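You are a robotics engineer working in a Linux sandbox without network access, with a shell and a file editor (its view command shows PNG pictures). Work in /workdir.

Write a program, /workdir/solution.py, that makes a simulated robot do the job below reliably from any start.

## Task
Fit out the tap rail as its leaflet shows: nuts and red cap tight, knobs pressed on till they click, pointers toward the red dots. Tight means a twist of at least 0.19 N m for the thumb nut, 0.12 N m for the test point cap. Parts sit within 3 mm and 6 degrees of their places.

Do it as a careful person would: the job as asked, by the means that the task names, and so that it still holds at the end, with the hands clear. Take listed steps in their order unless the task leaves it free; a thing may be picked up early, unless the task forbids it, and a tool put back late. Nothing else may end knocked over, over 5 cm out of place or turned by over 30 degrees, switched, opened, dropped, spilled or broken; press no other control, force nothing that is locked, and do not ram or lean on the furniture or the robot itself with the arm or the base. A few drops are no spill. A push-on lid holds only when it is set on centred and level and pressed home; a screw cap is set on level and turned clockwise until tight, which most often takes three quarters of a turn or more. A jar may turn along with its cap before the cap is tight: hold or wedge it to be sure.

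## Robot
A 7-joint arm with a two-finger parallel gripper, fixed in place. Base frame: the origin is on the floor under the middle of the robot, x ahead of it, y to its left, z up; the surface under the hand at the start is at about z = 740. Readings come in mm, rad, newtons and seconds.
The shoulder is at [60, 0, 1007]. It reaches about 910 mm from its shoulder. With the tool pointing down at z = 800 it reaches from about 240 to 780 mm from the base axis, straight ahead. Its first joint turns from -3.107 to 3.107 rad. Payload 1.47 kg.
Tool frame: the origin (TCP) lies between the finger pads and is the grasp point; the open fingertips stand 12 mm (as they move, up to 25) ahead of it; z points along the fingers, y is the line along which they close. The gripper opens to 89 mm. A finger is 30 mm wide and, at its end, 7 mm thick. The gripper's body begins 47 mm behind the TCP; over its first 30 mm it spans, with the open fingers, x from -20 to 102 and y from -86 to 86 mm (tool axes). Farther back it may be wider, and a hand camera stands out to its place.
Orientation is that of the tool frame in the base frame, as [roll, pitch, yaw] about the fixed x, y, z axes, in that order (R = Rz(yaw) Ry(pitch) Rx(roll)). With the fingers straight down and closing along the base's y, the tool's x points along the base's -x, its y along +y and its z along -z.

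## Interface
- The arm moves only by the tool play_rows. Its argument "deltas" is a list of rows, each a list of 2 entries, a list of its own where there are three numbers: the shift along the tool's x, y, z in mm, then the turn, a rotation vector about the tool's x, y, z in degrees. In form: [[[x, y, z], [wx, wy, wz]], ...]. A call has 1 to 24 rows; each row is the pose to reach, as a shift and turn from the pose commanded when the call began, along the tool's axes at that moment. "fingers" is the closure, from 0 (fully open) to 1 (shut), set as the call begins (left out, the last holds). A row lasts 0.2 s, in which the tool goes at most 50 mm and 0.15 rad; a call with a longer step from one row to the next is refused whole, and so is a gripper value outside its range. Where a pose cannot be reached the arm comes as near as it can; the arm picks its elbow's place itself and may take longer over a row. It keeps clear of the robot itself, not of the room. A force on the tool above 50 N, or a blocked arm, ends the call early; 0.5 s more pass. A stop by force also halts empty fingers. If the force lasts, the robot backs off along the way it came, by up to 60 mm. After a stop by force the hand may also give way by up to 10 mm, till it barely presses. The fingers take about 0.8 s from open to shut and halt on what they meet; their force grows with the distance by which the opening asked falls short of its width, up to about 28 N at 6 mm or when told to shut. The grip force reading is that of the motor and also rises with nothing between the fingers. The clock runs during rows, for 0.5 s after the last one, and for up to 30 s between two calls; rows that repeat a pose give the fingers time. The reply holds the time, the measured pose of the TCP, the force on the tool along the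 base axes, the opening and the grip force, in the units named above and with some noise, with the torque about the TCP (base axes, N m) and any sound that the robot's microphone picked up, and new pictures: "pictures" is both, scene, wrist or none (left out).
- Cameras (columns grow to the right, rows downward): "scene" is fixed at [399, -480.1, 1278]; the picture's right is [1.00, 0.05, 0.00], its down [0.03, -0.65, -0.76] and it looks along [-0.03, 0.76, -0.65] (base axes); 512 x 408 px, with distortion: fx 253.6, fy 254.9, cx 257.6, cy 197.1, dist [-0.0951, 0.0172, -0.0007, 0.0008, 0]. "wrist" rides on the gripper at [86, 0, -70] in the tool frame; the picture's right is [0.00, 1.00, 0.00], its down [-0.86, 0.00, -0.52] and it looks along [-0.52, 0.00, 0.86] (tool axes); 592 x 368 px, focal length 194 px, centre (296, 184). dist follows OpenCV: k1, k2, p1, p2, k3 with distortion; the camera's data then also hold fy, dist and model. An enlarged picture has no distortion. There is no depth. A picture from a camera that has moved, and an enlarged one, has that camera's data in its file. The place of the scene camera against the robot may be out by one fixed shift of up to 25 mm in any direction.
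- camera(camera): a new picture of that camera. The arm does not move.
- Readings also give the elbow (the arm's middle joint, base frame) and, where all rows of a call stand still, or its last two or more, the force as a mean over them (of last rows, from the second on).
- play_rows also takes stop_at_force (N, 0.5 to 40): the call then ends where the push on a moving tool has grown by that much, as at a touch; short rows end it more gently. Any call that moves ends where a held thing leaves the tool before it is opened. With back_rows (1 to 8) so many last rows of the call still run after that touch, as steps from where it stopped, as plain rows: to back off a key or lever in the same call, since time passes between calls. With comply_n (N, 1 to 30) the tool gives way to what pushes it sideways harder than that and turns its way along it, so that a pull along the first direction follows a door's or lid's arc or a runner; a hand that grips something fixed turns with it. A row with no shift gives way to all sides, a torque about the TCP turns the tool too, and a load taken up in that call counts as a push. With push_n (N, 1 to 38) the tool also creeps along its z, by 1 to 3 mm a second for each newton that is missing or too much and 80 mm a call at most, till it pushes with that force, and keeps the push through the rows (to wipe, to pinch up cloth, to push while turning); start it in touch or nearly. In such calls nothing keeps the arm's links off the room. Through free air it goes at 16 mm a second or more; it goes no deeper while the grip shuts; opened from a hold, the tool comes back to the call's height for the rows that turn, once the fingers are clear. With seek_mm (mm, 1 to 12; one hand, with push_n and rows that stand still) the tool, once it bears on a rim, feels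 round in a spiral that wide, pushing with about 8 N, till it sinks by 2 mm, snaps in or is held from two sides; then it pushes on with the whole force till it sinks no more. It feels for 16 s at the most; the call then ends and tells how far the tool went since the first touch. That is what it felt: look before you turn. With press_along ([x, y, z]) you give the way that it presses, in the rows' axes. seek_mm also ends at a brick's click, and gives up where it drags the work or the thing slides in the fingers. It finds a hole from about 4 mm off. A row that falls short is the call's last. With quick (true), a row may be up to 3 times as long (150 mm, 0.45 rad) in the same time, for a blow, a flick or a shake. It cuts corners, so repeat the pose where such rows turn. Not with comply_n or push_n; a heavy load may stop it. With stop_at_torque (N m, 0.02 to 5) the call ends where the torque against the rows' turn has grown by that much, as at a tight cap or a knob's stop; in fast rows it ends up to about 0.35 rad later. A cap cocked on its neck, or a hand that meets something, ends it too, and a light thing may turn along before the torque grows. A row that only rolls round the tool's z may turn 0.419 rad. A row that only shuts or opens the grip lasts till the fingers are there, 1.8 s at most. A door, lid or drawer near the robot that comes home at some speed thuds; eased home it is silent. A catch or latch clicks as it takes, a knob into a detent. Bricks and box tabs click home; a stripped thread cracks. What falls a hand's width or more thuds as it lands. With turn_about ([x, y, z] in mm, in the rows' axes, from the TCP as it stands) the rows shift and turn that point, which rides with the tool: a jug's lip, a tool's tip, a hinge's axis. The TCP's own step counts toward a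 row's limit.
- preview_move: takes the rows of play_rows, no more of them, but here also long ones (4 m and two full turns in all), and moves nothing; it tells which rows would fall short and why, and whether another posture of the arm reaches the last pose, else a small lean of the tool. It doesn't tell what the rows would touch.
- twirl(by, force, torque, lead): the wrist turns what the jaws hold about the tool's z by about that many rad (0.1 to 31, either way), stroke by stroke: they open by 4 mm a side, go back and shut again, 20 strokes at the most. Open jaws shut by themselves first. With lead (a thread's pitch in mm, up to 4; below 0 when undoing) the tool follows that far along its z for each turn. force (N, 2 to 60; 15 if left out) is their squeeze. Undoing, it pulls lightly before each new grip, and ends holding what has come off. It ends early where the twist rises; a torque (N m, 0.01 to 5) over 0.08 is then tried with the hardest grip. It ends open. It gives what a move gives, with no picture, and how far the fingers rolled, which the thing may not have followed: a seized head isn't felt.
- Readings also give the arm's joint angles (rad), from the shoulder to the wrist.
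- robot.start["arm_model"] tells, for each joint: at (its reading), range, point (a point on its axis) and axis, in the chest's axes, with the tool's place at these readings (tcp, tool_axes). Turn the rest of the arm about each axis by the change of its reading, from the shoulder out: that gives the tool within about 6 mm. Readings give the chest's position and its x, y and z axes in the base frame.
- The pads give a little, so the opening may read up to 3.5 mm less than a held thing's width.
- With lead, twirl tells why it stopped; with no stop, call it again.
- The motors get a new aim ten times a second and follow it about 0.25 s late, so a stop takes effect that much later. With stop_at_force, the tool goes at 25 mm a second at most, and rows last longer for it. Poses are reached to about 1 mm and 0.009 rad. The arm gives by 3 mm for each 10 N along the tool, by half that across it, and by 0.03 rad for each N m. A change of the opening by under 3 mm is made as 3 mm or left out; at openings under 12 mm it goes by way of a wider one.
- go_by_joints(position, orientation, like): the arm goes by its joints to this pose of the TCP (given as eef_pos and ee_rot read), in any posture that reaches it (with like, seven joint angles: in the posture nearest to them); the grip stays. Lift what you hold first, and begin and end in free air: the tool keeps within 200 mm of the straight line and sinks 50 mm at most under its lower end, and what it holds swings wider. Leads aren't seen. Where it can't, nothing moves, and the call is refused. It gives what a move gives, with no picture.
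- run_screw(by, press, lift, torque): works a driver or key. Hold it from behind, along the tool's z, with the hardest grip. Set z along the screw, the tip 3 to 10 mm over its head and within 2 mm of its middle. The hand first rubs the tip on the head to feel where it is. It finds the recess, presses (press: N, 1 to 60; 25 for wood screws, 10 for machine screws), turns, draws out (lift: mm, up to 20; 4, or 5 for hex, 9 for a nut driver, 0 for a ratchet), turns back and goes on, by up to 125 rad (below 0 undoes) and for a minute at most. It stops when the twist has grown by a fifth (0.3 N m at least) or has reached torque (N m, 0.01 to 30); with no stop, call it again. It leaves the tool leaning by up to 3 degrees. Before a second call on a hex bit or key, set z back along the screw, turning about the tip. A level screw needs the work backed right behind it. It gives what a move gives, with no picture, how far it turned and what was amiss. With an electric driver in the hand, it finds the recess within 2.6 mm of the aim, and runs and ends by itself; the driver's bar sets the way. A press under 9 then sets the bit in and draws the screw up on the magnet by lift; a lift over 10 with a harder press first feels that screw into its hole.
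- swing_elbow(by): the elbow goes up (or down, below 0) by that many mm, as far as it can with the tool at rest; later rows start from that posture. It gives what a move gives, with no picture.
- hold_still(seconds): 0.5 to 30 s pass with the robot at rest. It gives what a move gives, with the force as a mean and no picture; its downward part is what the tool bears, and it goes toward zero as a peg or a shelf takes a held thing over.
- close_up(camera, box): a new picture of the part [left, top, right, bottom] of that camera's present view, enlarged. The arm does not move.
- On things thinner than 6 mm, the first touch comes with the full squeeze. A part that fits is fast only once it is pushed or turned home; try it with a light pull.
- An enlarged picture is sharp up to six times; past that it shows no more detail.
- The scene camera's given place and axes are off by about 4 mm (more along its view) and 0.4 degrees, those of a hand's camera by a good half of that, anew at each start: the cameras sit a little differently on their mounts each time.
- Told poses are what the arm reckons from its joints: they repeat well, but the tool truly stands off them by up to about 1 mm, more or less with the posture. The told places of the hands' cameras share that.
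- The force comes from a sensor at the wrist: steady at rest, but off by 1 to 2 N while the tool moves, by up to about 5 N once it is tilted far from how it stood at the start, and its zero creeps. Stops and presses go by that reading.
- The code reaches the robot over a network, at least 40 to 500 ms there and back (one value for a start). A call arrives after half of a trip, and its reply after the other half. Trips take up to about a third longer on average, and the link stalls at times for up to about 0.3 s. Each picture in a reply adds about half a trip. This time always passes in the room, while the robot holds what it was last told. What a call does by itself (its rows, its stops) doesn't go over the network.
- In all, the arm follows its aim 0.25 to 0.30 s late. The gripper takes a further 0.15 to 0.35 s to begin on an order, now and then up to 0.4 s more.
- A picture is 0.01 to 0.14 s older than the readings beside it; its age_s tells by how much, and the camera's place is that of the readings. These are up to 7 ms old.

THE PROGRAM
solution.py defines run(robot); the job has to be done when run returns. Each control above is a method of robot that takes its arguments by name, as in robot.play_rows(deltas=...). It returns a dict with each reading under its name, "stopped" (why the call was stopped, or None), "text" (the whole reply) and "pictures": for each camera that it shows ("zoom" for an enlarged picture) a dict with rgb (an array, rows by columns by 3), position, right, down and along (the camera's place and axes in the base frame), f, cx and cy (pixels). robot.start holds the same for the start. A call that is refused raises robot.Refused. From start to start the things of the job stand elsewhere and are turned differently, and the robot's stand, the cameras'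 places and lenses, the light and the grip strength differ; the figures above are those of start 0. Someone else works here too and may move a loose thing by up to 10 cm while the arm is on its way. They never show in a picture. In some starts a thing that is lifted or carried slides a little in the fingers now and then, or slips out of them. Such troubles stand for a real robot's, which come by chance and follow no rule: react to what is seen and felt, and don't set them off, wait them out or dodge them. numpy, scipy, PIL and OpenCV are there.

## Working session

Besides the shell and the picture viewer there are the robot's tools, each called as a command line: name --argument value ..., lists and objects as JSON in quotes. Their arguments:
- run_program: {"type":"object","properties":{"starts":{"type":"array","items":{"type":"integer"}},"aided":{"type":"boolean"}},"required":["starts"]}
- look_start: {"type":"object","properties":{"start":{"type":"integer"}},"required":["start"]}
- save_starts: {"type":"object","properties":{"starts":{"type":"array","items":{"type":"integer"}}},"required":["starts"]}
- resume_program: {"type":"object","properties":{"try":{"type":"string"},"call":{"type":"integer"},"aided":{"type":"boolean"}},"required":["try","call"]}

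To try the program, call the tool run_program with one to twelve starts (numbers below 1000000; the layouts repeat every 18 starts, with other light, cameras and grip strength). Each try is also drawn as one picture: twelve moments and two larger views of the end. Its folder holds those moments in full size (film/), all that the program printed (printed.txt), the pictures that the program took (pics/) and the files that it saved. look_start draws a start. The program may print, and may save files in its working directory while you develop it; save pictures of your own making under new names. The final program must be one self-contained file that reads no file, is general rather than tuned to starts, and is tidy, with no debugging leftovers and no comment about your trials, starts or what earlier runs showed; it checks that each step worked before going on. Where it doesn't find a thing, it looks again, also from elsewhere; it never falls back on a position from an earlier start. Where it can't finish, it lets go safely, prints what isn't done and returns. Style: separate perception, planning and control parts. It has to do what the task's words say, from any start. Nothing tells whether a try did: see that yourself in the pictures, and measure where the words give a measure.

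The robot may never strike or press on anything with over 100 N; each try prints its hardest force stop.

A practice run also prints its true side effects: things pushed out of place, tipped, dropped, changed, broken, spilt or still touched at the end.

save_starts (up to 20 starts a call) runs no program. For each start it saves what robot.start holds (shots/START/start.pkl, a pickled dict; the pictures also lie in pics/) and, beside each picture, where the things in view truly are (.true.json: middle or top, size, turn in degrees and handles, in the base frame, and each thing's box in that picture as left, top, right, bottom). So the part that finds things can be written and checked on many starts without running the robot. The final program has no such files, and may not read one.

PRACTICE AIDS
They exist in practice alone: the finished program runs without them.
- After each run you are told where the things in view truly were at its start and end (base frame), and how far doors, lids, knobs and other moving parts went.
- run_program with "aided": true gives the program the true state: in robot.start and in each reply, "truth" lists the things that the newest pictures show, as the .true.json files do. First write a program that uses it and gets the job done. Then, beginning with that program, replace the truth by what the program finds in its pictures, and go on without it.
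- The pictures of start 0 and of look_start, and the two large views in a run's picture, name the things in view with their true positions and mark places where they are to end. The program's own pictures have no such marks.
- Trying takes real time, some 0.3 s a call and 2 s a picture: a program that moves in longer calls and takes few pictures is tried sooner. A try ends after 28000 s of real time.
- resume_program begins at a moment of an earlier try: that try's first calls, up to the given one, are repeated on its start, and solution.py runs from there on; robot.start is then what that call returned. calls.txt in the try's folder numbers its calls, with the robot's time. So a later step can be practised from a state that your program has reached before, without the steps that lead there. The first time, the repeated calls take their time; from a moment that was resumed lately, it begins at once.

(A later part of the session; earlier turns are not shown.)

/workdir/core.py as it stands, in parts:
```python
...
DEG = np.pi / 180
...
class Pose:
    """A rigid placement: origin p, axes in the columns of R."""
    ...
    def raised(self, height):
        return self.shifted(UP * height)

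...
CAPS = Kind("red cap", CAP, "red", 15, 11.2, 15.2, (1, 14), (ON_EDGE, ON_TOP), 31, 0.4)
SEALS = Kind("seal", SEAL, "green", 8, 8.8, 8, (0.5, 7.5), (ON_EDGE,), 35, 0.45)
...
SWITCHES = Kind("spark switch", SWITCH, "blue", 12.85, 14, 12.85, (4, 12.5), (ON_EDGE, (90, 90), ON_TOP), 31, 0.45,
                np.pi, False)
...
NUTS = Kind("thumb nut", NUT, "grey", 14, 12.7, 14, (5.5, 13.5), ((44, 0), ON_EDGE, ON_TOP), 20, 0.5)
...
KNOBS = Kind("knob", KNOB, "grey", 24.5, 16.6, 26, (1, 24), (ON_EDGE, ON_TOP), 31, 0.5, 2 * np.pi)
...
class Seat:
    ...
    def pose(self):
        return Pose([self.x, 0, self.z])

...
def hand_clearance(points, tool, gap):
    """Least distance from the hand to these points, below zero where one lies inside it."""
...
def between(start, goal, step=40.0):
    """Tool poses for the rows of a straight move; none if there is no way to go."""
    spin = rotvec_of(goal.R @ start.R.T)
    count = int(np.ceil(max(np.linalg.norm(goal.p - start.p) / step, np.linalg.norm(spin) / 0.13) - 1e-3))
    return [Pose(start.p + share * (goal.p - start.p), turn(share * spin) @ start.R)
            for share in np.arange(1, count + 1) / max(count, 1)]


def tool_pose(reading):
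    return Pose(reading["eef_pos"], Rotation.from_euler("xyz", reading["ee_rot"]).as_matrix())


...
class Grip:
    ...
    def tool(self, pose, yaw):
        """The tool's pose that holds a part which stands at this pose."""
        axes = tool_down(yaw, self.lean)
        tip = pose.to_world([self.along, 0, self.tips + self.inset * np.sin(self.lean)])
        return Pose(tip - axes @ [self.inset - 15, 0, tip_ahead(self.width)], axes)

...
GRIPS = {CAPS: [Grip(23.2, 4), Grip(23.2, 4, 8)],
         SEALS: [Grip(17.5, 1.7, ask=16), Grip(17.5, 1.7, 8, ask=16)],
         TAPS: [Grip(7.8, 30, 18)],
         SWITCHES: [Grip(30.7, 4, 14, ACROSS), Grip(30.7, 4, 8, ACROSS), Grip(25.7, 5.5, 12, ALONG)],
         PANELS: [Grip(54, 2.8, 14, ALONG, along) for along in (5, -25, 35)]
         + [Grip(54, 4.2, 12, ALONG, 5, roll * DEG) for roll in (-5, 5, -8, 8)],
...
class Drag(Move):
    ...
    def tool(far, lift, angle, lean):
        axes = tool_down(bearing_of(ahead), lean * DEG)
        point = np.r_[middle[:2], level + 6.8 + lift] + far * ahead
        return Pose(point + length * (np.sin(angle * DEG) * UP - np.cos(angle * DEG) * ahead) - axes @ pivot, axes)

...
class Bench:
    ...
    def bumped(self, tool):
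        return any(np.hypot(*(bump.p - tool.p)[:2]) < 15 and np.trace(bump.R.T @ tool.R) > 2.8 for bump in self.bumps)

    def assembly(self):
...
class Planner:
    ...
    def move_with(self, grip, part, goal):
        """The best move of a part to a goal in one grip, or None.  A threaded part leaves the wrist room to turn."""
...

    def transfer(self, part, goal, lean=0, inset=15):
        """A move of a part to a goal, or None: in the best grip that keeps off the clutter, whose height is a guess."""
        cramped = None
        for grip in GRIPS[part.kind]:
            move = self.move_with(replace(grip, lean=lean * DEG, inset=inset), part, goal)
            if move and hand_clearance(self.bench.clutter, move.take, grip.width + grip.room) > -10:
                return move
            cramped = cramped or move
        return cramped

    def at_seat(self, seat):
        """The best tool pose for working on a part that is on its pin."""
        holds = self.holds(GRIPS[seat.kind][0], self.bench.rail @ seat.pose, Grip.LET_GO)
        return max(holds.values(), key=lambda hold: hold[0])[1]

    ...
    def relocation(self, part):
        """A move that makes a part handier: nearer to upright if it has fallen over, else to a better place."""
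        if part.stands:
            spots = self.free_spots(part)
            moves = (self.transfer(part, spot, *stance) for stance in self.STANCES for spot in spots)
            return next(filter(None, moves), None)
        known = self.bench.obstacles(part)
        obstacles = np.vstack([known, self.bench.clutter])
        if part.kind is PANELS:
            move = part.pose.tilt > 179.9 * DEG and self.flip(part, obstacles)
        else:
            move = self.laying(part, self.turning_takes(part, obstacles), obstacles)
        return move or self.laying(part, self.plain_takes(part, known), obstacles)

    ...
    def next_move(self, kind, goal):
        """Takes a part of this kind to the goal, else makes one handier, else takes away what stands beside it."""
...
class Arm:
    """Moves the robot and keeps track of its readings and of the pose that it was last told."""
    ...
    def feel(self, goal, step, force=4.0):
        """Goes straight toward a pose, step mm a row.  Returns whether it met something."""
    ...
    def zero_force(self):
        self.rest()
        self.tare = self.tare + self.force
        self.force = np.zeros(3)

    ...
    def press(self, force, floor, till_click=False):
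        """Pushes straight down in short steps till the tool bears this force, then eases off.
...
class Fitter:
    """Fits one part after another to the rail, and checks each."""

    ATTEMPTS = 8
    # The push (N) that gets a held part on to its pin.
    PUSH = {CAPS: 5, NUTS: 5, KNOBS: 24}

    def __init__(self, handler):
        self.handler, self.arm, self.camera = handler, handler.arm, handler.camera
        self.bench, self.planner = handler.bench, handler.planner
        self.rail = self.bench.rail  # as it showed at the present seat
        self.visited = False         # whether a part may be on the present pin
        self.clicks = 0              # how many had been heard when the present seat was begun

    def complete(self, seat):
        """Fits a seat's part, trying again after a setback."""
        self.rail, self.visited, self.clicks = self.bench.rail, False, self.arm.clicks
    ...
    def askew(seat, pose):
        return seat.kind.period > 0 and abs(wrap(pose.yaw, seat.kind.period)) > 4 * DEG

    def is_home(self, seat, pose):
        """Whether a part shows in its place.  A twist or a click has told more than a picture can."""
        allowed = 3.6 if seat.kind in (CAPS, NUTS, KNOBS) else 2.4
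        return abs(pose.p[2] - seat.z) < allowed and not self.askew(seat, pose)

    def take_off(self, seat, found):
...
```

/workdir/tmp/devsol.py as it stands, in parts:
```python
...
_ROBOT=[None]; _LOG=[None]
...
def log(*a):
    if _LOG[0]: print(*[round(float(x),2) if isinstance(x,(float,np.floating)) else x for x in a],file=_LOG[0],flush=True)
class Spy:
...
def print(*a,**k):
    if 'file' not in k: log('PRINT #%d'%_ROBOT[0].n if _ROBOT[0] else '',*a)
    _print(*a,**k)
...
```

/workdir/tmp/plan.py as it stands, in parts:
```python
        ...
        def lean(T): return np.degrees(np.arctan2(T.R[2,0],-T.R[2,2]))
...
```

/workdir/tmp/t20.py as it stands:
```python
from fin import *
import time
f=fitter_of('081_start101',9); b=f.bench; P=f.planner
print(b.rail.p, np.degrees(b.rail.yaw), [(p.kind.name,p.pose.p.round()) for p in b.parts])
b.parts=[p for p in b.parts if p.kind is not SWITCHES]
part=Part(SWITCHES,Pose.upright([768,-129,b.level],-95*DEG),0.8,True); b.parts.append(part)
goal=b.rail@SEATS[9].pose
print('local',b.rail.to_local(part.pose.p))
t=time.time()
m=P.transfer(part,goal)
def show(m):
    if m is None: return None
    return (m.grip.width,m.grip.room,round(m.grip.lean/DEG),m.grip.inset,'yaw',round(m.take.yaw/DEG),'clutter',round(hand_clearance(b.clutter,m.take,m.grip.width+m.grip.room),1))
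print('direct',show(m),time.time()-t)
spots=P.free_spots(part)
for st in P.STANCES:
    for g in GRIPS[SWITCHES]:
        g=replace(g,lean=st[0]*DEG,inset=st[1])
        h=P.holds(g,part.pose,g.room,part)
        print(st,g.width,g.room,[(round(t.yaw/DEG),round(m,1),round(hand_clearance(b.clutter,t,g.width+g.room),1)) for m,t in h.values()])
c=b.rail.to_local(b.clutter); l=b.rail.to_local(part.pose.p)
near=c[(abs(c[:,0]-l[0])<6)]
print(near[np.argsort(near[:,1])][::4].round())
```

```bash
cd /workdir; sed -n 155,290p runs/080_start103/calls.txt | awk '{printf "%s:%s:%s ", $1,$2,substr($4,1,5)}'; cat devrun.py
```

```text
155:333.2:close 156:335.2:play_ 157:336.6:play_ 158:338.8:play_ 159:340.4:play_ 160:341.8:play_ 161:342.8:play_ 162:344.4:play_ 163:345.8:play_ 164:347.9:play_ 165:349.4:play_ 166:351.1:play_ 167:352.6:play_ 168:354.2:play_ 169:355.8:play_ 170:357.4:play_ 171:360.1:play_ 172:361.6:play_ 173:363.2:play_ 174:365.0:play_ 175:366.6:play_ 176:368.2:play_ 177:369.8:play_ 178:371.4:play_ 179:372.9:play_ 180:374.5:play_ 181:376.1:play_ 182:377.7:play_ 183:379.3:play_ 184:380.9:play_ 185:383.3:play_ 186:385.1:play_ 187:386.3:play_ 188:387.3:play_ 189:387.5:close 190:392.9:play_ 191:394.5:play_ 192:395.9:play_ 193:396.1:close 194:401.8:play_ 195:402.8:play_ 196:403.1:close 197:405.1:play_ 198:406.2:play_ 199:407.4:play_ 200:409.2:play_ 201:413.8:play_ 202:414.8:play_ 203:415.0:close 204:416.7:play_ 205:417.7:play_ 206:418.0:close 207:420.2:play_ 208:421.6:play_ 209:423.7:play_ 210:425.3:play_ 211:426.7:play_ 212:427.7:play_ 213:429.5:play_ 214:430.9:play_ 215:433.0:play_ 216:434.6:play_ 217:436.2:play_ 218:437.8:play_ 219:440.3:play_ 220:441.9:play_ 221:443.5:play_ 222:445.1:play_ 223:446.7:play_ 224:448.7:play_ 225:450.3:play_ 226:451.9:play_ 227:453.4:play_ 228:455.0:play_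 229:456.6:play_ 230:458.2:play_ 231:459.8:play_ 232:461.4:play_ 233:463.0:play_ 234:465.4:play_ 235:466.9:play_ 236:468.1:play_ 237:469.1:play_ 238:469.4:close 239:472.5:play_ 240:474.2:play_ 241:475.4:play_ 242:475.7:close 243:476.9:play_ 244:478.5:play_ 245:479.9:play_ 246:482.6:play_ 247:484.1:play_ 248:485.7:play_ 249:487.3:play_ 250:488.9:play_ 251:490.5:play_ 252:492.1:play_ 253:493.9:play_ 254:495.4:play_ 255:497.0:play_ 256:498.6:play_ 257:500.2:play_ 258:501.8:play_ 259:503.4:play_ 260:505.0:play_ 261:506.6:play_ 262:508.7:play_ 263:510.9:play_ 264:512.5:play_ 265:513.7:play_ 266:514.7:play_ 267:514.9:close 268:518.1:play_ 269:519.9:play_ 270:521.1:play_ 271:521.4:close 272:522.8:play_ 273:524.4:play_ 274:525.8:play_ 275:528.7:play_ 276:530.3:play_ 277:531.9:play_ 278:533.4:play_ 279:535.6:play_ 280:537.2:play_ 281:538.8:play_ 282:540.3:play_ 283:542.9:play_ 284:544.5:play_ 285:545.7:play_ 286:546.7:play_ 287:546.9:close 288:552.9:play_ 289:554.1:play_ 290:555.5:play_ 

# ---- development harness ----
import pickle, os, io, time as _time
np.set_printoptions(precision=2, suppress=True, linewidth=170)
_ROBOT=[None]; _LOG=[None]
class _P(pickle.Pickler):
    def persistent_id(self, o):
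        if o is _ROBOT[0] and o is not None: return 'robot'
        for i,k in enumerate(KINDS):
            if o is k: return 'k%d'%i
        for i,k in enumerate(SEATS):
            if o is k: return 's%d'%i
        if isinstance(o,type) and globals().get(o.__name__) is o and o.__module__==__name__: return 'c'+o.__name__
class _U(pickle.Unpickler):
    def persistent_load(self, i):
        return _ROBOT[0] if i=='robot' else {'k':KINDS,'s':SEATS}[i[0]][int(i[1:])] if i[0] in 'ks' else globals()[i[1:]]
def dump(o,name):
    with open(name,'wb') as f: _P(f).dump(o)
def load(name): return _U(open(name,'rb')).load()
def log(*a):
    if _LOG[0]: print(*[round(float(x),2) if isinstance(x,(float,np.floating)) else x for x in a],file=_LOG[0],flush=True)
class Spy:
    def __init__(s,robot,n=0): s._r=robot; s.start=robot.start; s.Refused=robot.Refused; s.n=n; s.t=0
    def __getattr__(s,name):
        f=getattr(s._r,name)
        def g(**k):
            try: r=f(**k)
            except s.Refused as e:
                s.n+=1; log('    REFUSED',name,str(e)[:150]); raise
            s.n+=1; s.t=r.get('time',s.t)
            st=r.get('stopped')
            if st and 'as was asked' not in st and 'torque asked' not in st: log('    STOP #%d'%s.n,name,st[:200])
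            if r.get('heard'): log('    HEARD #%d'%s.n,r['heard'])
            if 'seek_mm' in k: log('    SEEK',r['text'].split('chest axes')[1].split('\n',1)[1:])
            return r
        return g
def _wrap(owner,name,show):
    f=owner[name] if isinstance(owner,dict) else getattr(owner,name)
    def g(*a,**k):
        r=f(*a,**k)
        if _LOG[0] and (name!='feel' or r): log('  ',name,*show(r,*a,**k))
        return r
    if isinstance(owner,dict): owner[name]=g
    else: setattr(owner,name,g)
def lean_of(T): return round(np.degrees(np.arctan2(T.R[2,0],-T.R[2,2])))
_G=globals(); _LV=[0]
def _held(r,v,k,e):
    s,p=refine([v],k.shape,r[1],np.array([3,1,3,.1,.1,0 if k.turned else .05]),r[1].R)
    d=e.inverse()@p
    return r[0],v.tool.R.T@(r[1].p-e.p),wrap(r[1].yaw-e.yaw)/DEG,'| free',s,v.tool.R.T@(p.p-e.p),v.tool.R.T@rotvec_of(p.R@e.R.T)/DEG
_wrap(_G,'sight_held',_held)
_wrap(_G,'sight_pin',lambda r,v,a,p,rail:(r.p-rail.p,))
_wrap(_G,'sight_seated',lambda r,v,s,rail:(r[0],r[1].p-s.pose.p,r[1].yaw/DEG))
_wrap(_G,'calibrate',lambda r,v,rail:(len(v),r[1].p,r[1].yaw/DEG,r[2]))
_wrap(_G,'fit_rail',lambda r,v,g:(r[0],r[1].p))
def _parts(b): return ['%s %.2f %.0f,%.0f;'%(p.kind.name[:7],p.score,*p.pose.p[:2]) for p in b.parts]
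_wrap(Scout,'survey',lambda r,s,n:(n,*_parts(s.bench)))
_wrap(Scout,'look_at',lambda r,s,p:(p.kind.name,p.pose.p[:2],'->',*((r[1].score,r[1].pose.p-p.pose.p,wrap(r[1].pose.yaw-p.pose.yaw,p.kind.period or 1e-9)/DEG) if r[1] else ('GONE',))))
_wrap(Planner,'next_move',lambda r,s,k,g:('none',) if r is None else (type(r).__name__,r.part.kind.name,'direct' if r.goal is g else 'RELOCATE to %s'%r.goal.p,'tilt',round(r.part.pose.tilt/DEG),'->',round(r.goal.tilt/DEG),'grip %.0f+%.0f'%(r.grip.width,r.grip.room),'lean',lean_of(r.take),'->',lean_of(r.leave),'clear',hand_clearance(s.bench.obstacles(r.part),r.take,r.grip.width+r.grip.room),hand_clearance(s.bench.clutter,r.take,r.grip.width+r.grip.room)))
_wrap(Handler,'grasp',lambda r,s,m,v:('gap',s.arm.gap,s.arm.reading['gripper_force'],s.in_hand.p,'foot z',(m.take@s.in_hand).p[2]-s.bench.level))
_wrap(PartFinder,'examine',lambda r,s,k,v,p:('#%d'%_ROBOT[0].n,k.name,p[:2],'->',r.score,r.middle,'axis',r.pose.R[:,2]))
_wrap(Handler,'turn_over',lambda r,s,t:('#%d'%_ROBOT[0].n,))
_wrap(Handler,'put_down',lambda r,s,t:('#%d'%_ROBOT[0].n,))
_wrap(Handler,'holds_something',lambda r,s:(r,s.arm.gap))
_wrap(Handler,'travel',lambda r,s,g:(s.arm.joints,)) if 0 else None
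_wrap(Arm,'feel',lambda r,s,g,*a:('met at',s.pose.p-g.p,s.force,np.array(s.reading['ft_torque']))) if os.environ.get('FEEL','1') else None
_wrap(Arm,'press',lambda r,s,f,fl,till_click=False:(f,'over floor',r-fl,'left',s.force))
_wrap(Arm,'twist',lambda r,s,t:(r,))
_wrap(Arm,'twirl',lambda r,s,*a:(r[1],(r[0] or '')[:30],s.pose.p[2]))
_wrap(Fitter,'insert',lambda r,s,seat,h:(r.p-seat.pose.p,))
_complete=Fitter.complete
def complete(self,seat):
    i=SEATS.index(seat); R=_ROBOT[0]
    self.handler.scout.scene=None
    dump((self,R.n),'ck%d.pkl'%i); log('SEAT',i,seat.name,'call',R.n,'t',R.t,'real',round(_time.time()-_T0[0]),'j',self.arm.joints)
    _complete(self,seat)
Fitter.complete=complete
_print=print
def print(*a,**k):
    if 'file' not in k: log('PRINT #%d'%_ROBOT[0].n if _ROBOT[0] else '',*a)
    _print(*a,**k)
_look=HandCamera.look
def look_and_keep(self,target,zoom):
    v=_look(self,target,zoom)
    with open('views.pkl','ab') as f: _P(f).dump((_ROBOT[0].n,cv2.imencode('.png',v.rgb)[1],v.camera,v.tool,v.f,v.centre,self.arm.gap))
    return v
HandCamera.look=look_and_keep
def views_of(run):
    f=open('/workdir/runs/%s/views.pkl'%run,'rb'); out={}
    while True:
        try: n,rgb,cam,tool,fl,c,gap=_U(f).load()
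        except EOFError: return out
        v=View(dict(rgb=cv2.imdecode(rgb,1),f=fl,cx=c[0]+.5,cy=c[1]+.5),cam,tool); v.screens=[(finger_screen(gap),tool)]; v.gap=gap; out[n]=v
_run=run; _T0=[0]; RESUME=None; LAST=19
def resumed(R):
    fitter,R.n=load('/workdir/runs/%s/ck%d.pkl'%RESUME)
    if not hasattr(fitter.bench,'fallen'): fitter.bench.fallen=set()
    if not hasattr(fitter.bench,'bumps'): fitter.bench.bumps=[]
    fitter.handler.scout.misses=[]
    return fitter
def run(robot):
    R=_ROBOT[0]=Spy(robot); _LOG[0]=open('log.txt','w'); _T0[0]=_time.time()
    if not RESUME or not robot.start['time']: return _run(R)
    fitter=resumed(R)
    try:
        for seat in SEATS[RESUME[1]:LAST]: fitter.complete(seat)
    except Setback as e: print('Stopped',e)
    fitter.handler.back_off(); fitter.handler.scout.rise()
```

```bash
cd /workdir; cat > exp.py <<'EOF'

def run(robot):
    R=_ROBOT[0]=Spy(robot); _LOG[0]=open('log.txt','w')
    s=robot.start
    if 'arm_model' not in s:
        s=dict(s); 
    arm=Arm.__new__(Arm); arm.robot=R; arm.aim=tool_pose(robot.start); arm.tare=np.zeros(3); arm.clicks=0; arm.take(robot.start)
    arm.zero_force()
    tk=arm.take
    def take(r):
        out=tk(r); print('p',arm.pose.p,'gap',arm.gap,'sq',arm.squeeze,'F',arm.force,'T',np.array(r['ft_torque']),(r.get('stopped') or '')[:40]); return out
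    arm.take=take
    print('R',arm.pose.R)
    z=arm.pose.p[2]-24.1
    home=Pose([*arm.pose.p[:2],z],arm.aim.R)
    print('home',home.p)
    arm.feel(home.raised(-3),2.0)
    r=arm.press(26,z-2); print('reached',r-z)
    robot.close_up(camera='wrist',box=[236,60,356,260])
    if r>z+1.3: print('reached',arm.press(43,z+0.3)-z)
    robot.close_up(camera='wrist',box=[236,60,356,260])
EOF
./mkexp
```

```text
(no output)
```

resume_program --try "080_start103" --call 163

```text
start 103: the program ran to its end; ended at 370 s after 15 calls; force stops 0; side effects: none; picture: runs/082_start103/film.png
truly, at the start (base frame, mm): tap seal middle [653.0, 293.0, 744.0], turned 1.0 degrees; gas tap middle [506.0, 353.0, 776.0], turned -53.0 degrees; spark switch middle [752.0, -36.0, 746.0], turned -146.0 degrees; bezel middle [369.0, 304.0, 744.0], turned -17.0 degrees; tap seal middle [637.0, 331.0, 744.0], turned 44.0 degrees; gas tap middle [416.0, 392.0, 776.0], turned -152.0 degrees; spark switch middle [734.0, -200.0, 746.0], turned -77.0 degrees; bezel middle [469.0, 11.0, 744.0], turned 29.0 degrees; tap seal middle [420.0, 276.0, 744.0], turned -130.0 degrees; gas tap middle [354.0, 221.0, 776.0], turned 77.0 degrees; spark switch middle [679.0, -116.0, 746.0], turned 21.0 degrees; bezel middle [491.0, -188.0, 744.0], turned -113.0 degrees; control panel middle [729.0, 156.0, 745.0], turned -96.0 degrees; control knob middle [468.0, -76.0, 753.0], turned -37.0 degrees; control knob middle [601.0, -175.0, 753.0], turned 16.0 degrees; control knob middle [687.0, -52.0, 753.0], turned -113.0 degrees
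truly, at the end (base frame, mm): tap seal middle [593.0, 185.0, 778.0], turned 15.0 degrees; gas tap middle [506.0, 353.0, 776.0], turned -53.0 degrees; spark switch middle [752.0, -36.0, 746.0], turned -146.0 degrees; bezel middle [369.0, 304.0, 744.0], turned -17.0 degrees; tap seal middle [593.0, 115.0, 778.0], turned 71.0 degrees; gas tap middle [416.0, 392.0, 776.0], turned -152.0 degrees; spark switch middle [734.0, -200.0, 746.0], turned -77.0 degrees; bezel middle [469.0, 11.0, 744.0], turned 29.0 degrees; tap seal middle [420.0, 276.0, 744.0], turned -130.0 degrees; gas tap middle [354.0, 221.0, 776.0], turned 77.0 degrees; spark switch middle [679.0, -116.0, 746.0], turned 21.0 degrees; bezel middle [491.0, -188.0, 744.0], turned -113.0 degrees; control panel middle [729.0, 156.0, 745.0], turned -96.0 degrees; control knob middle [468.0, -76.0, 753.0], turned -37.0 degrees; control knob middle [601.0, -175.0, 753.0], turned 16.0 degrees; control knob middle [687.0, -52.0, 753.0], turned -113.0 degrees
R [[ 0.64  0.77 -0.01]
 [ 0.77 -0.64 -0.  ]
 [-0.01 -0.01 -1.  ]]
home [592.7 114.7 806.1]
p [593.1 114.9 822.4] gap 11.2 sq 0.0 F [-0.46  0.25 -0.32] T [-0.05  0.01  0.  ] stopped in row 7: the force on the tool 
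p [593.4 114.9 821.9] gap 11.2 sq 0.2 F [-1.25 -0.19  4.14] T [-0.04  0.03  0.  ] 
p [593.4 115.1 821. ] gap 11.2 sq 0.0 F [-2.82 -0.23  8.04] T [-0.06  0.07  0.  ] 
p [593.6 115.1 820.7] gap 11.5 sq 1.7 F [-5.58 -1.12 13.06] T [-0.11  0.17  0.01] 
p [593.8 115.3 819.6] gap 11.5 sq 1.3 F [-6.35 -1.48 18.03] T [-0.08  0.24  0.01] 
p [593.6 115.1 818.3] gap 12.0 sq 2.0 F [-5.72 -0.39 20.09] T [-0.06  0.22  0.01] 
p [593.2 115.1 815.2] gap 12.0 sq 1.9 F [-4.52 -0.13 19.31] T [-0.06  0.18  0.  ] 
p [593.3 115.1 810.1] gap 14.8 sq 0.8 F [-1.79 -0.16 16.43] T [0.03 0.06 0.  ] 
p [593.6 115.2 807.5] gap 10.0 sq 0.0 F [-1.79 -1.29 17.22] T [0.02 0.04 0.  ] 
p [593.6 115.  806.4] gap 10.0 sq 0.4 F [-2.59 -0.55 21.19] T [0.03 0.08 0.  ] 
p [593.7 115.  806.3] gap 10.5 sq 0.6 F [-4.12 -0.96 24.68] T [0.06 0.16 0.02] 
p [593.4 114.2 806.9] gap 11.2 sq 0.0 F [-0.16 -0.45  0.38] T [0.04 0.05 0.  ] 
reached 0.1999999999999318
```

```bash
cd /workdir; cat > tmp/t21.py <<'EOF'
import glob,re,collections,numpy as np
D=collections.defaultdict(list); P=[]
for f in sorted(glob.glob('/workdir/runs/0[4-8]*/log.txt')):
    kind=None; last=[]
    for l in open(f):
        if l.startswith('SEAT'):
            kind=l.split(' at ')[0].split(' ',2)[2]; last=[]
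        m=re.match(r'\s+sight_seated ([\d.]+) \[(.*?)\]',l)
        if m and kind and float(m.group(1))>0.3:
            z=float(m.group(2).split()[2]); D[kind].append(z)
            if kind=='seal' and last: P.append((f.split('/')[3],last,z)); last=[]
        m=re.match(r'\s+press (\d+) over floor ([-\d.]+)',l)
        if m and kind=='seal': last=last+[(int(m.group(1)),round(float(m.group(2))+(-2 if m.group(1)=='26' else 0.3),2))]
for k,v in D.items():
    v=np.array(v); print(k,len(v),np.percentile(v,[0,2,10,50,90,98,100]).round(2), np.sort(v)[-8:])
r=np.array([p[1][-1][1] for p in P]); print(np.percentile(r,[0,2,10,50,90,98,100]))
for p in P:
    if len(p[1])>1 or p[2]>0.9 or p[1][-1][1]>1: print(p)
EOF
./py tmp/t21.py
```

```text
tap 86 [-1.55 -0.94 -0.73 -0.17  0.24  0.54  0.81] [0.28 0.3  0.31 0.36 0.38 0.53 0.55 0.81]
red cap 31 [-0.52 -0.48 -0.21  0.69  1.22  1.5   1.64] [1.03 1.07 1.17 1.21 1.22 1.27 1.41 1.64]
seal 104 [-1.41 -1.3  -1.02 -0.56  4.12  7.33 14.54] [ 6.5   7.16  7.23  7.24  7.32  7.33  7.57 14.54]
spark switch 84 [-0.82 -0.73 -0.44  0.12  0.68  0.99  1.37] [0.73 0.75 0.76 0.77 0.88 0.93 1.12 1.37]
control panel 32 [-0.57 -0.53 -0.44 -0.09  0.16  0.32  0.34] [0.09 0.11 0.13 0.14 0.16 0.28 0.3  0.34]
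thumb nut 70 [-1.06 -0.89 -0.69  0.54  3.36  3.84  4.19] [3.35 3.5  3.57 3.63 3.69 3.8  3.86 4.19]
bezel 86 [-1.03 -0.82 -0.59 -0.16  0.61  0.89  0.92] [0.67 0.69 0.72 0.84 0.88 0.89 0.9  0.92]
knob 198 [-1.96 -1.62 -0.95  0.6   1.41  1.76  2.1 ] [1.59 1.63 1.68 1.75 1.94 2.04 2.08 2.1 ]
[-1.31   -0.9786 -0.419   0.12    1.02    7.577   8.18  ]
('042_start44', [(26, 8.05), (43, 7.55)], 7.32)
('042_start49', [(26, 8.15), (43, 0.45)], -0.74)
('042_start53', [(26, 8.41), (43, 1.11)], -0.62)
('042_start53', [(26, 1.54), (43, 1.44)], -0.37)
('042_start56', [(26, 8.59), (43, -0.21)], -0.72)
('042_start56', [(26, 8.28), (43, 8.18)], 7.57)
('052_start62', [(26, 8.1), (43, 8.0)], 7.23)
('052_start67', [(26, 7.56), (43, 6.86)], 6.5)
('052_start68', [(26, 7.91), (43, 0.31)], -0.37)
('052_start69', [(26, 1.5), (43, 1.3)], -0.42)
('052_start70', [(26, 7.71), (43, -0.29)], -0.82)
('055_start86', [(26, 1.09)], -0.03)
('055_start92', [(26, 7.78), (43, 0.48)], -0.59)
('055_start93', [(26, 7.61), (43, 5.91)], 6.03)
('081_start101', [(26, 7.25), (43, -0.15)], -0.57)
('081_start103', [(26, 1.13)], -0.39)
('081_start104', [(26, 8.84), (43, 0.34)], -0.11)
```

```bash
cd /workdir; cat > tmp/t22.py <<'EOF'
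import glob,re
for f in sorted(glob.glob('/workdir/runs/0[4-8]*/log.txt')):
    kind=None; buf=[]
    for l in open(f):
        if l.startswith('SEAT'):
            kind=l.split(' at ')[0].split(' ',2)[2]; buf=[l.strip()[:50]]
        if kind=='thumb nut' and re.match(r'\s+(twirl|twist|insert|sight_seated|PRINT)',l) or l.startswith('PRINT'): buf.append(l.strip()[:70])
        m=re.match(r'\s+sight_seated ([\d.]+) \[(.*?)\]',l)
        if m and kind=='thumb nut' and float(m.group(2).split()[2])>1.8: print(f.split('/')[3],buf)
EOF
./py tmp/t22.py
```

```text
042_start49 ['SEAT 11 thumb nut at x = -112 on the rail call 399', 'insert [-0.6  -0.36  6.61]', 'twirl 17.45  854.9', 'twirl 15.71  852.3', 'twirl 1.89 the twist at the wrist rose to 852.2', 'twist 0.29', 'sight_seated 0.62 [-0.17  0.01  2.  ] -0.0']
042_start50 ['SEAT 11 thumb nut at x = -112 on the rail call 478', 'PRINT #495 thumb nut at x = -112 on the rail: the thumb nut has moved ', 'sight_seated 0.08 [ 0.   -0.01  4.08] -0.0']
042_start56 ['SEAT 12 thumb nut at x = 122 on the rail call 539 ', 'PRINT #557 thumb nut at x = 122 on the rail: the thumb nut has moved i', 'sight_seated 0.08 [ 0.   -0.01  4.08] -0.0']
049_start49 ['SEAT 11 thumb nut at x = -112 on the rail call 653', 'sight_seated 0.08 [ 0.   -0.03  4.74] -0.0']
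049_start49 ['SEAT 11 thumb nut at x = -112 on the rail call 653', 'sight_seated 0.08 [ 0.   -0.03  4.74] -0.0', 'insert [-0.44 -0.13  6.84]', 'twirl 17.45  855.4', 'twirl 2.34 the twist at the wrist rose to 855.5', 'twist 0.16', 'twist 0.16', 'twist 0.23', 'sight_seated 0.63 [-0.17 -0.03  4.19] -0.0']
049_start49 ['SEAT 11 thumb nut at x = -112 on the rail call 653', 'sight_seated 0.08 [ 0.   -0.03  4.74] -0.0', 'insert [-0.44 -0.13  6.84]', 'twirl 17.45  855.4', 'twirl 2.34 the twist at the wrist rose to 855.5', 'twist 0.16', 'twist 0.16', 'twist 0.23', 'sight_seated 0.63 [-0.17 -0.03  4.19] -0.0', 'PRINT #755 thumb nut at x = -112 on the rail: it is not in its place', 'sight_seated 0.66 [-0.32  0.    3.11] -0.0']
049_start49 ['SEAT 11 thumb nut at x = -112 on the rail call 653', 'sight_seated 0.08 [ 0.   -0.03  4.74] -0.0', 'insert [-0.44 -0.13  6.84]', 'twirl 17.45  855.4', 'twirl 2.34 the twist at the wrist rose to 855.5', 'twist 0.16', 'twist 0.16', 'twist 0.23', 'sight_seated 0.63 [-0.17 -0.03  4.19] -0.0', 'PRINT #755 thumb nut at x = -112 on the rail: it is not in its place', 'sight_seated 0.66 [-0.32  0.    3.11] -0.0', 'twirl 0.49 the twist at the wrist rose to 855.0', 'twist 0.26', 'sight_seated 0.6 [-0.27  0.06  3.86] -0.0']
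049_start49 ['SEAT 11 thumb nut at x = -112 on the rail call 653', 'sight_seated 0.08 [ 0.   -0.03  4.74] -0.0', 'insert [-0.44 -0.13  6.84]', 'twirl 17.45  855.4', 'twirl 2.34 the twist at the wrist rose to 855.5', 'twist 0.16', 'twist 0.16', 'twist 0.23', 'sight_seated 0.63 [-0.17 -0.03  4.19] -0.0', 'PRINT #755 thumb nut at x = -112 on the rail: it is not in its place', 'sight_seated 0.66 [-0.32  0.    3.11] -0.0', 'twirl 0.49 the twist at the wrist rose to 855.0', 'twist 0.26', 'sight_seated 0.6 [-0.27  0.06  3.86] -0.0', 'PRINT #777 thumb nut at x = -112 on the rail: it is not in its place', 'sight_seated 0.67 [-0.27  0.    3.5 ] -0.0']
049_start49 ['SEAT 11 thumb nut at x = -112 on the rail call 653', 'sight_seated 0.08 [ 0.   -0.03  4.74] -0.0', 'insert [-0.44 -0.13  6.84]', 'twirl 17.45  855.4', 'twirl 2.34 the twist at the wrist rose to 855.5', 'twist 0.16', 'twist 0.16', 'twist 0.23', 'sight_seated 0.63 [-0.17 -0.03  4.19] -0.0', 'PRINT #755 thumb nut at x = -112 on the rail: it is not in its place', 'sight_seated 0.66 [-0.32  0.    3.11] -0.0', 'twirl 0.49 the twist at the wrist rose to 855.0', 'twist 0.26', 'sight_seated 0.6 [-0.27  0.06  3.86] -0.0', 'PRINT #777 thumb nut at x = -112 on the rail: it is not in its place', 'sight_seated 0.67 [-0.27  0.    3.5 ] -0.0', 'twirl 0.02 the twist at the wrist rose to 855.5', 'twist 0.25', 'sight_seated 0.57 [-0.12  0.03  3.8 ] -0.0']
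049_start49 ['SEAT 11 thumb nut at x = -112 on the rail call 653', 'sight_seated 0.08 [ 0.   -0.03  4.74] -0.0', 'insert [-0.44 -0.13  6.84]', 'twirl 17.45  855.4', 'twirl 2.34 the twist at the wrist rose to 855.5', 'twist 0.16', 'twist 0.16', 'twist 0.23', 'sight_seated 0.63 [-0.17 -0.03  4.19] -0.0', 'PRINT #755 thumb nut at x = -112 on the rail: it is not in its place', 'sight_seated 0.66 [-0.32  0.    3.11] -0.0', 'twirl 0.49 the twist at the wrist rose to 855.0', 'twist 0.26', 'sight_seated 0.6 [-0.27  0.06  3.86] -0.0', 'PRINT #777 thumb nut at x = -112 on the rail: it is not in its place', 'sight_seated 0.67 [-0.27  0.    3.5 ] -0.0', 'twirl 0.02 the twist at the wrist rose to 855.5', 'twist 0.25', 'sight_seated 0.57 [-0.12  0.03  3.8 ] -0.0', 'PRINT #808 thumb nut at x = -112 on the rail: it is not in its place', 'sight_seated 0.68 [-0.19  0.01  3.35] 0.0']
049_start49 ['SEAT 11 thumb nut at x = -112 on the rail call 653', 'sight_seated 0.08 [ 0.   -0.03  4.74] -0.0', 'insert [-0.44 -0.13  6.84]', 'twirl 17.45  855.4', 'twirl 2.34 the twist at the wrist rose to 855.5', 'twist 0.16', 'twist 0.16', 'twist 0.23', 'sight_seated 0.63 [-0.17 -0.03  4.19] -0.0', 'PRINT #755 thumb nut at x = -112 on the rail: it is not in its place', 'sight_seated 0.66 [-0.32  0.    3.11] -0.0', 'twirl 0.49 the twist at the wrist rose to 855.0', 'twist 0.26', 'sight_seated 0.6 [-0.27  0.06  3.86] -0.0', 'PRINT #777 thumb nut at x = -112 on the rail: it is not in its place', 'sight_seated 0.67 [-0.27  0.    3.5 ] -0.0', 'twirl 0.02 the twist at the wrist rose to 855.5', 'twist 0.25', 'sight_seated 0.57 [-0.12  0.03  3.8 ] -0.0', 'PRINT #808 thumb nut at x = -112 on the rail: it is not in its place', 'sight_seated 0.68 [-0.19  0.01  3.35] 0.0', 'twirl 0.19 the twist at the wrist rose to 855.2',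 'twist 0.24', 'sight_seated 0.57 [-0.22  0.01  3.69] 0.0']
049_start49 ['SEAT 11 thumb nut at x = -112 on the rail call 653', 'sight_seated 0.08 [ 0.   -0.03  4.74] -0.0', 'insert [-0.44 -0.13  6.84]', 'twirl 17.45  855.4', 'twirl 2.34 the twist at the wrist rose to 855.5', 'twist 0.16', 'twist 0.16', 'twist 0.23', 'sight_seated 0.63 [-0.17 -0.03  4.19] -0.0', 'PRINT #755 thumb nut at x = -112 on the rail: it is not in its place', 'sight_seated 0.66 [-0.32  0.    3.11] -0.0', 'twirl 0.49 the twist at the wrist rose to 855.0', 'twist 0.26', 'sight_seated 0.6 [-0.27  0.06  3.86] -0.0', 'PRINT #777 thumb nut at x = -112 on the rail: it is not in its place', 'sight_seated 0.67 [-0.27  0.    3.5 ] -0.0', 'twirl 0.02 the twist at the wrist rose to 855.5', 'twist 0.25', 'sight_seated 0.57 [-0.12  0.03  3.8 ] -0.0', 'PRINT #808 thumb nut at x = -112 on the rail: it is not in its place', 'sight_seated 0.68 [-0.19  0.01  3.35] 0.0', 'twirl 0.19 the twist at the wrist rose to 855.2', 'twist 0.24', 'sight_seated 0.57 [-0.22  0.01  3.69] 0.0', 'PRINT #839 thumb nut at x = -112 on the rail: it is not in its place', 'sight_seated 0.67 [-0.31  0.02  3.21] -0.0']
049_start49 ['SEAT 11 thumb nut at x = -112 on the rail call 653', 'sight_seated 0.08 [ 0.   -0.03  4.74] -0.0', 'insert [-0.44 -0.13  6.84]', 'twirl 17.45  855.4', 'twirl 2.34 the twist at the wrist rose to 855.5', 'twist 0.16', 'twist 0.16', 'twist 0.23', 'sight_seated 0.63 [-0.17 -0.03  4.19] -0.0', 'PRINT #755 thumb nut at x = -112 on the rail: it is not in its place', 'sight_seated 0.66 [-0.32  0.    3.11] -0.0', 'twirl 0.49 the twist at the wrist rose to 855.0', 'twist 0.26', 'sight_seated 0.6 [-0.27  0.06  3.86] -0.0', 'PRINT #777 thumb nut at x = -112 on the rail: it is not in its place', 'sight_seated 0.67 [-0.27  0.    3.5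 ] -0.0', 'twirl 0.02 the twist at the wrist rose to 855.5', 'twist 0.25', 'sight_seated 0.57 [-0.12  0.03  3.8 ] -0.0', 'PRINT #808 thumb nut at x = -112 on the rail: it is not in its place', 'sight_seated 0.68 [-0.19  0.01  3.35] 0.0', 'twirl 0.19 the twist at the wrist rose to 855.2', 'twist 0.24', 'sight_seated 0.57 [-0.22  0.01  3.69] 0.0', 'PRINT #839 thumb nut at x = -112 on the rail: it is not in its place', 'sight_seated 0.67 [-0.31  0.02  3.21] -0.0', 'twirl 0.02 the twist at the wrist rose to 855.0', 'twist 0.25', 'sight_seated 0.65 [-0.23  0.04  3.63] -0.0']
049_start49 ['SEAT 11 thumb nut at x = -112 on the rail call 653', 'sight_seated 0.08 [ 0.   -0.03  4.74] -0.0', 'insert [-0.44 -0.13  6.84]', 'twirl 17.45  855.4', 'twirl 2.34 the twist at the wrist rose to 855.5', 'twist 0.16', 'twist 0.16', 'twist 0.23', 'sight_seated 0.63 [-0.17 -0.03  4.19] -0.0', 'PRINT #755 thumb nut at x = -112 on the rail: it is not in its place', 'sight_seated 0.66 [-0.32  0.    3.11] -0.0', 'twirl 0.49 the twist at the wrist rose to 855.0', 'twist 0.26', 'sight_seated 0.6 [-0.27  0.06  3.86] -0.0', 'PRINT #777 thumb nut at x = -112 on the rail: it is not in its place', 'sight_seated 0.67 [-0.27  0.    3.5 ] -0.0', 'twirl 0.02 the twist at the wrist rose to 855.5', 'twist 0.25', 'sight_seated 0.57 [-0.12  0.03  3.8 ] -0.0', 'PRINT #808 thumb nut at x = -112 on the rail: it is not in its place', 'sight_seated 0.68 [-0.19  0.01  3.35] 0.0', 'twirl 0.19 the twist at the wrist rose to 855.2', 'twist 0.24', 'sight_seated 0.57 [-0.22  0.01  3.69] 0.0', 'PRINT #839 thumb nut at x = -112 on the rail: it is not in its place', 'sight_seated 0.67 [-0.31  0.02  3.21] -0.0', 'twirl 0.02 the twist at the wrist rose to 855.0', 'twist 0.25', 'sight_seated 0.65 [-0.23  0.04  3.63] -0.0', 'PRINT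 #861 thumb nut at x = -112 on the rail: it is not in its place', 'sight_seated 0.69 [-0.25  0.04  3.31] -0.0']
049_start49 ['SEAT 11 thumb nut at x = -112 on the rail call 653', 'sight_seated 0.08 [ 0.   -0.03  4.74] -0.0', 'insert [-0.44 -0.13  6.84]', 'twirl 17.45  855.4', 'twirl 2.34 the twist at the wrist rose to 855.5', 'twist 0.16', 'twist 0.16', 'twist 0.23', 'sight_seated 0.63 [-0.17 -0.03  4.19] -0.0', 'PRINT #755 thumb nut at x = -112 on the rail: it is not in its place', 'sight_seated 0.66 [-0.32  0.    3.11] -0.0', 'twirl 0.49 the twist at the wrist rose to 855.0', 'twist 0.26', 'sight_seated 0.6 [-0.27  0.06  3.86] -0.0', 'PRINT #777 thumb nut at x = -112 on the rail: it is not in its place', 'sight_seated 0.67 [-0.27  0.    3.5 ] -0.0', 'twirl 0.02 the twist at the wrist rose to 855.5', 'twist 0.25', 'sight_seated 0.57 [-0.12  0.03  3.8 ] -0.0', 'PRINT #808 thumb nut at x = -112 on the rail: it is not in its place', 'sight_seated 0.68 [-0.19  0.01  3.35] 0.0', 'twirl 0.19 the twist at the wrist rose to 855.2', 'twist 0.24', 'sight_seated 0.57 [-0.22  0.01  3.69] 0.0', 'PRINT #839 thumb nut at x = -112 on the rail: it is not in its place', 'sight_seated 0.67 [-0.31  0.02  3.21] -0.0', 'twirl 0.02 the twist at the wrist rose to 855.0', 'twist 0.25', 'sight_seated 0.65 [-0.23  0.04  3.63] -0.0', 'PRINT #861 thumb nut at x = -112 on the rail: it is not in its place', 'sight_seated 0.69 [-0.25  0.04  3.31] -0.0', 'twirl 0.02 the twist at the wrist rose to 854.7', 'twist 0.26', 'sight_seated 0.65 [-0.16  0.03  3.57] -0.0']
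049_start49 ['SEAT 12 thumb nut at x = 122 on the rail call 881 ', 'sight_seated 0.09 [-0.01  0.    4.72] -0.0']
049_start49 ['SEAT 12 thumb nut at x = 122 on the rail call 881 ', 'sight_seated 0.09 [-0.01  0.    4.72] -0.0', 'PRINT #1036 thumb nut at x = 122 on the rail: no thumb nut was found', 'sight_seated 0.09 [ 0.   -0.    4.52] 0.0']
049_start49 ['SEAT 12 thumb nut at x = 122 on the rail call 881 ', 'sight_seated 0.09 [-0.01  0.    4.72] -0.0', 'PRINT #1036 thumb nut at x = 122 on the rail: no thumb nut was found', 'sight_seated 0.09 [ 0.   -0.    4.52] 0.0', 'PRINT #1189 thumb nut at x = 122 on the rail: no thumb nut was found', 'sight_seated 0.09 [-0.01 -0.01  4.67] 0.0']
049_start49 ['SEAT 12 thumb nut at x = 122 on the rail call 881 ', 'sight_seated 0.09 [-0.01  0.    4.72] -0.0', 'PRINT #1036 thumb nut at x = 122 on the rail: no thumb nut was found', 'sight_seated 0.09 [ 0.   -0.    4.52] 0.0', 'PRINT #1189 thumb nut at x = 122 on the rail: no thumb nut was found', 'sight_seated 0.09 [-0.01 -0.01  4.67] 0.0', 'PRINT #1345 thumb nut at x = 122 on the rail: no thumb nut was found', 'sight_seated 0.09 [-0.02 -0.    3.86] -0.0']
049_start49 ['SEAT 12 thumb nut at x = 122 on the rail call 881 ', 'sight_seated 0.09 [-0.01  0.    4.72] -0.0', 'PRINT #1036 thumb nut at x = 122 on the rail: no thumb nut was found', 'sight_seated 0.09 [ 0.   -0.    4.52] 0.0', 'PRINT #1189 thumb nut at x = 122 on the rail: no thumb nut was found', 'sight_seated 0.09 [-0.01 -0.01  4.67] 0.0', 'PRINT #1345 thumb nut at x = 122 on the rail: no thumb nut was found', 'sight_seated 0.09 [-0.02 -0.    3.86] -0.0', 'PRINT #1499 thumb nut at x = 122 on the rail: no thumb nut was found', 'sight_seated 0.09 [-0.01 -0.01  4.25] -0.0']
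049_start49 ['SEAT 12 thumb nut at x = 122 on the rail call 881 ', 'sight_seated 0.09 [-0.01  0.    4.72] -0.0', 'PRINT #1036 thumb nut at x = 122 on the rail: no thumb nut was found', 'sight_seated 0.09 [ 0.   -0.    4.52] 0.0', 'PRINT #1189 thumb nut at x = 122 on the rail: no thumb nut was found', 'sight_seated 0.09 [-0.01 -0.01  4.67] 0.0', 'PRINT #1345 thumb nut at x = 122 on the rail: no thumb nut was found', 'sight_seated 0.09 [-0.02 -0.    3.86] -0.0', 'PRINT #1499 thumb nut at x = 122 on the rail: no thumb nut was found', 'sight_seated 0.09 [-0.01 -0.01  4.25] -0.0', 'PRINT #1655 thumb nut at x = 122 on the rail: no thumb nut was found', 'sight_seated 0.09 [-0.01 -0.    4.17] -0.0']
049_start49 ['SEAT 12 thumb nut at x = 122 on the rail call 881 ', 'sight_seated 0.09 [-0.01  0.    4.72] -0.0', 'PRINT #1036 thumb nut at x = 122 on the rail: no thumb nut was found', 'sight_seated 0.09 [ 0.   -0.    4.52] 0.0', 'PRINT #1189 thumb nut at x = 122 on the rail: no thumb nut was found', 'sight_seated 0.09 [-0.01 -0.01  4.67] 0.0', 'PRINT #1345 thumb nut at x = 122 on the rail: no thumb nut was found', 'sight_seated 0.09 [-0.02 -0.    3.86] -0.0', 'PRINT #1499 thumb nut at x = 122 on the rail: no thumb nut was found', 'sight_seated 0.09 [-0.01 -0.01  4.25] -0.0', 'PRINT #1655 thumb nut at x = 122 on the rail: no thumb nut was found', 'sight_seated 0.09 [-0.01 -0.    4.17] -0.0', 'PRINT #1809 thumb nut at x = 122 on the rail: no thumb nut was found', 'sight_seated 0.09 [-0.   -0.01  4.3 ] 0.0']
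049_start49 ['SEAT 12 thumb nut at x = 122 on the rail call 881 ', 'sight_seated 0.09 [-0.01  0.    4.72] -0.0', 'PRINT #1036 thumb nut at x = 122 on the rail: no thumb nut was found', 'sight_seated 0.09 [ 0.   -0.    4.52] 0.0', 'PRINT #1189 thumb nut at x = 122 on the rail: no thumb nut was found', 'sight_seated 0.09 [-0.01 -0.01  4.67] 0.0', 'PRINT #1345 thumb nut at x = 122 on the rail: no thumb nut was found', 'sight_seated 0.09 [-0.02 -0.    3.86] -0.0', 'PRINT #1499 thumb nut at x = 122 on the rail: no thumb nut was found', 'sight_seated 0.09 [-0.01 -0.01  4.25] -0.0', 'PRINT #1655 thumb nut at x = 122 on the rail: no thumb nut was found', 'sight_seated 0.09 [-0.01 -0.    4.17] -0.0', 'PRINT #1809 thumb nut at x = 122 on the rail: no thumb nut was found', 'sight_seated 0.09 [-0.   -0.01  4.3 ] 0.0', 'PRINT #1965 thumb nut at x = 122 on the rail: no thumb nut was found', 'sight_seated 0.09 [-0.02 -0.01  4.27] -0.0']
050_start49 ['SEAT 12 thumb nut at x = 122 on the rail call 879 ', 'sight_seated 0.08 [ 0.01 -0.    2.55] 0.0']
052_start62 ['SEAT 11 thumb nut at x = -112 on the rail call 436', 'insert [-1.1  -0.37  7.24]', 'twirl 17.63  855.2', 'twirl 15.53  853.7', 'twirl 1.48 the twist at the wrist rose to 852.7', 'twist 0.26', 'sight_seated 0.59 [-0.23 -0.15  2.69] -0.0']
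052_start68 ['SEAT 11 thumb nut at x = -112 on the rail call 420', 'insert [-1.03  0.48  7.29]', 'twirl 17.45  855.7', 'twirl 15.71  853.3', 'twirl 1.89 the twist at the wrist rose to 853.5', 'twist 0.29', 'sight_seated 0.62 [-0.47  0.53  2.84] -0.0']
081_start103 ['SEAT 11 thumb nut at x = -112 on the rail call 394', 'insert [-1.61 -0.7   6.81]', 'twirl 17.45  857.1', 'twirl 15.71  856.5', 'twirl 1.9 the twist at the wrist rose to 856.2', 'twist 0.27', 'sight_seated 0.57 [-0.44  0.34  2.02] 0.0']
```

```bash
cd /workdir; cat > tmp/e.py <<'EOF'
from tmp.ed import *
sub('src/44_job.py','''    PUSH = {CAPS: 5, NUTS: 5, KNOBS: 24}
''','''    PUSH = {CAPS: 5, NUTS: 5, KNOBS: 24}
    # How far over its place a part may show.  A twist or a click tells more than a picture; a seal carries a tap.
    PROUD = {CAPS: 3.6, NUTS: 3.6, KNOBS: 3.6, SEALS: 1.4}
''')
sub('src/44_job.py','''        """Whether a part shows in its place.  A twist or a click has told more than a picture can."""
        allowed = 3.6 if seat.kind in (CAPS, NUTS, KNOBS) else 2.4
        return abs(pose.p[2] - seat.z) < allowed and not self.askew(seat, pose)
''','''        return -3 < pose.p[2] - seat.z < self.PROUD.get(seat.kind, 2.4) and not self.askew(seat, pose)
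''')
sub('src/34_plans.py','''        return any(np.hypot(*(bump.p - tool.p)[:2]) < 15 and np.trace(bump.R.T @ tool.R) > 2.8 for bump in self.bumps)
''','''        """Whether the hand has failed at about this place, with about this turn and the same lean."""
        return any(np.hypot(*(bump.p - tool.p)[:2]) < 15 and bump.R[:, 0] @ tool.R[:, 0] > np.cos(26 * DEG)
                   and bump.R[:, 2] @ tool.R[:, 2] > np.cos(7 * DEG) for bump in self.bumps)
''')
between('src/34_plans.py','    def transfer(self','    def at_seat','''    def roomiest(self, moves, enough):
        """The first of these moves that keeps far enough off the clutter, else the one that does so best, or None."""
        cramped = []
        for move in filter(None, moves):
            room = hand_clearance(self.bench.clutter, move.take, move.grip.width + move.grip.room)
            if room > enough:
                return move
            cramped.append((room, move))
        return max(cramped, key=lambda pair: pair[0])[1] if cramped else None

    def transfer(self, part, goal, lean=0, inset=15):
        """A move of a part to a goal, or None.  The hand may seem to enter the clutter, whose height is a guess."""
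        grips = (replace(grip, lean=lean * DEG, inset=inset) for grip in GRIPS[part.kind])
        return self.roomiest((self.move_with(grip, part, goal) for grip in grips), -10)

''')
sub('src/34_plans.py','''            moves = (self.transfer(part, spot, *stance) for stance in self.STANCES for spot in spots)
            return next(filter(None, moves), None)
''','''            return self.roomiest((self.transfer(part, spot, *stance) for stance in self.STANCES for spot in spots), -3)
''')
EOF
./py tmp/e.py; ./mkcore; awk 'length>120' core.py; grep -n "def roomiest" -A22 core.py | head -40
cat core.py devrun.py > tmp/devsol.py
cat >> tmp/t20.py <<'EOF'
for k in range(5):
    t=time.time(); m=P.next_move(SWITCHES,goal); print(show(m),m and m.part.kind.name,round(time.time()-t,1))
    if m is None: break
    b.bumps.append(m.take)
EOF
./py tmp/t20.py | tail -5
```

```text
 [ 290.  310.  225.]
 [ 290.  320.  244.]
 [ 295.  330.  263.]]
(30.7, 14, 0, 24, 'yaw', -5, 'clutter', np.float64(-14.7)) spark switch 0.1
None None 0.3Traceback (most recent call last):
  File "/workdir/tmp/e.py", line 2, in <module>
    sub('src/44_job.py','''    PUSH = {CAPS: 5, NUTS: 5, KNOBS: 24}
    ~~~^^^^^^^^^^^^^^^^^^^^^^^^^^^^^^^^^^^^^^^^^^^^^^^^^^^^^^^^^^^^
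    ''','''    PUSH = {CAPS: 5, NUTS: 5, KNOBS: 24}
    ^^^^^^^^^^^^^^^^^^^^^^^^^^^^^^^^^^^^^^^^^^^^^^^
        # How far over its place a part may show.  A twist or a click tells more than a picture; a seal carries a tap.
        ^^^^^^^^^^^^^^^^^^^^^^^^^^^^^^^^^^^^^^^^^^^^^^^^^^^^^^^^^^^^^^^^^^^^^^^^^^^^^^^^^^^^^^^^^^^^^^^^^^^^^^^^^^^^^^
        PROUD = {CAPS: 3.6, NUTS: 3.6, KNOBS: 3.6, SEALS: 1.4}
        ^^^^^^^^^^^^^^^^^^^^^^^^^^^^^^^^^^^^^^^^^^^^^^^^^^^^^^
    ''')
    ^^^^
  File "/workdir/tmp/ed.py", line 3, in sub
    path='/workdir/src/'+path; s=open(path).read()
                                 ~~~~^^^^^^
FileNotFoundError: [Errno 2] No such file or directory: '/workdir/src/src/44_job.py'
```

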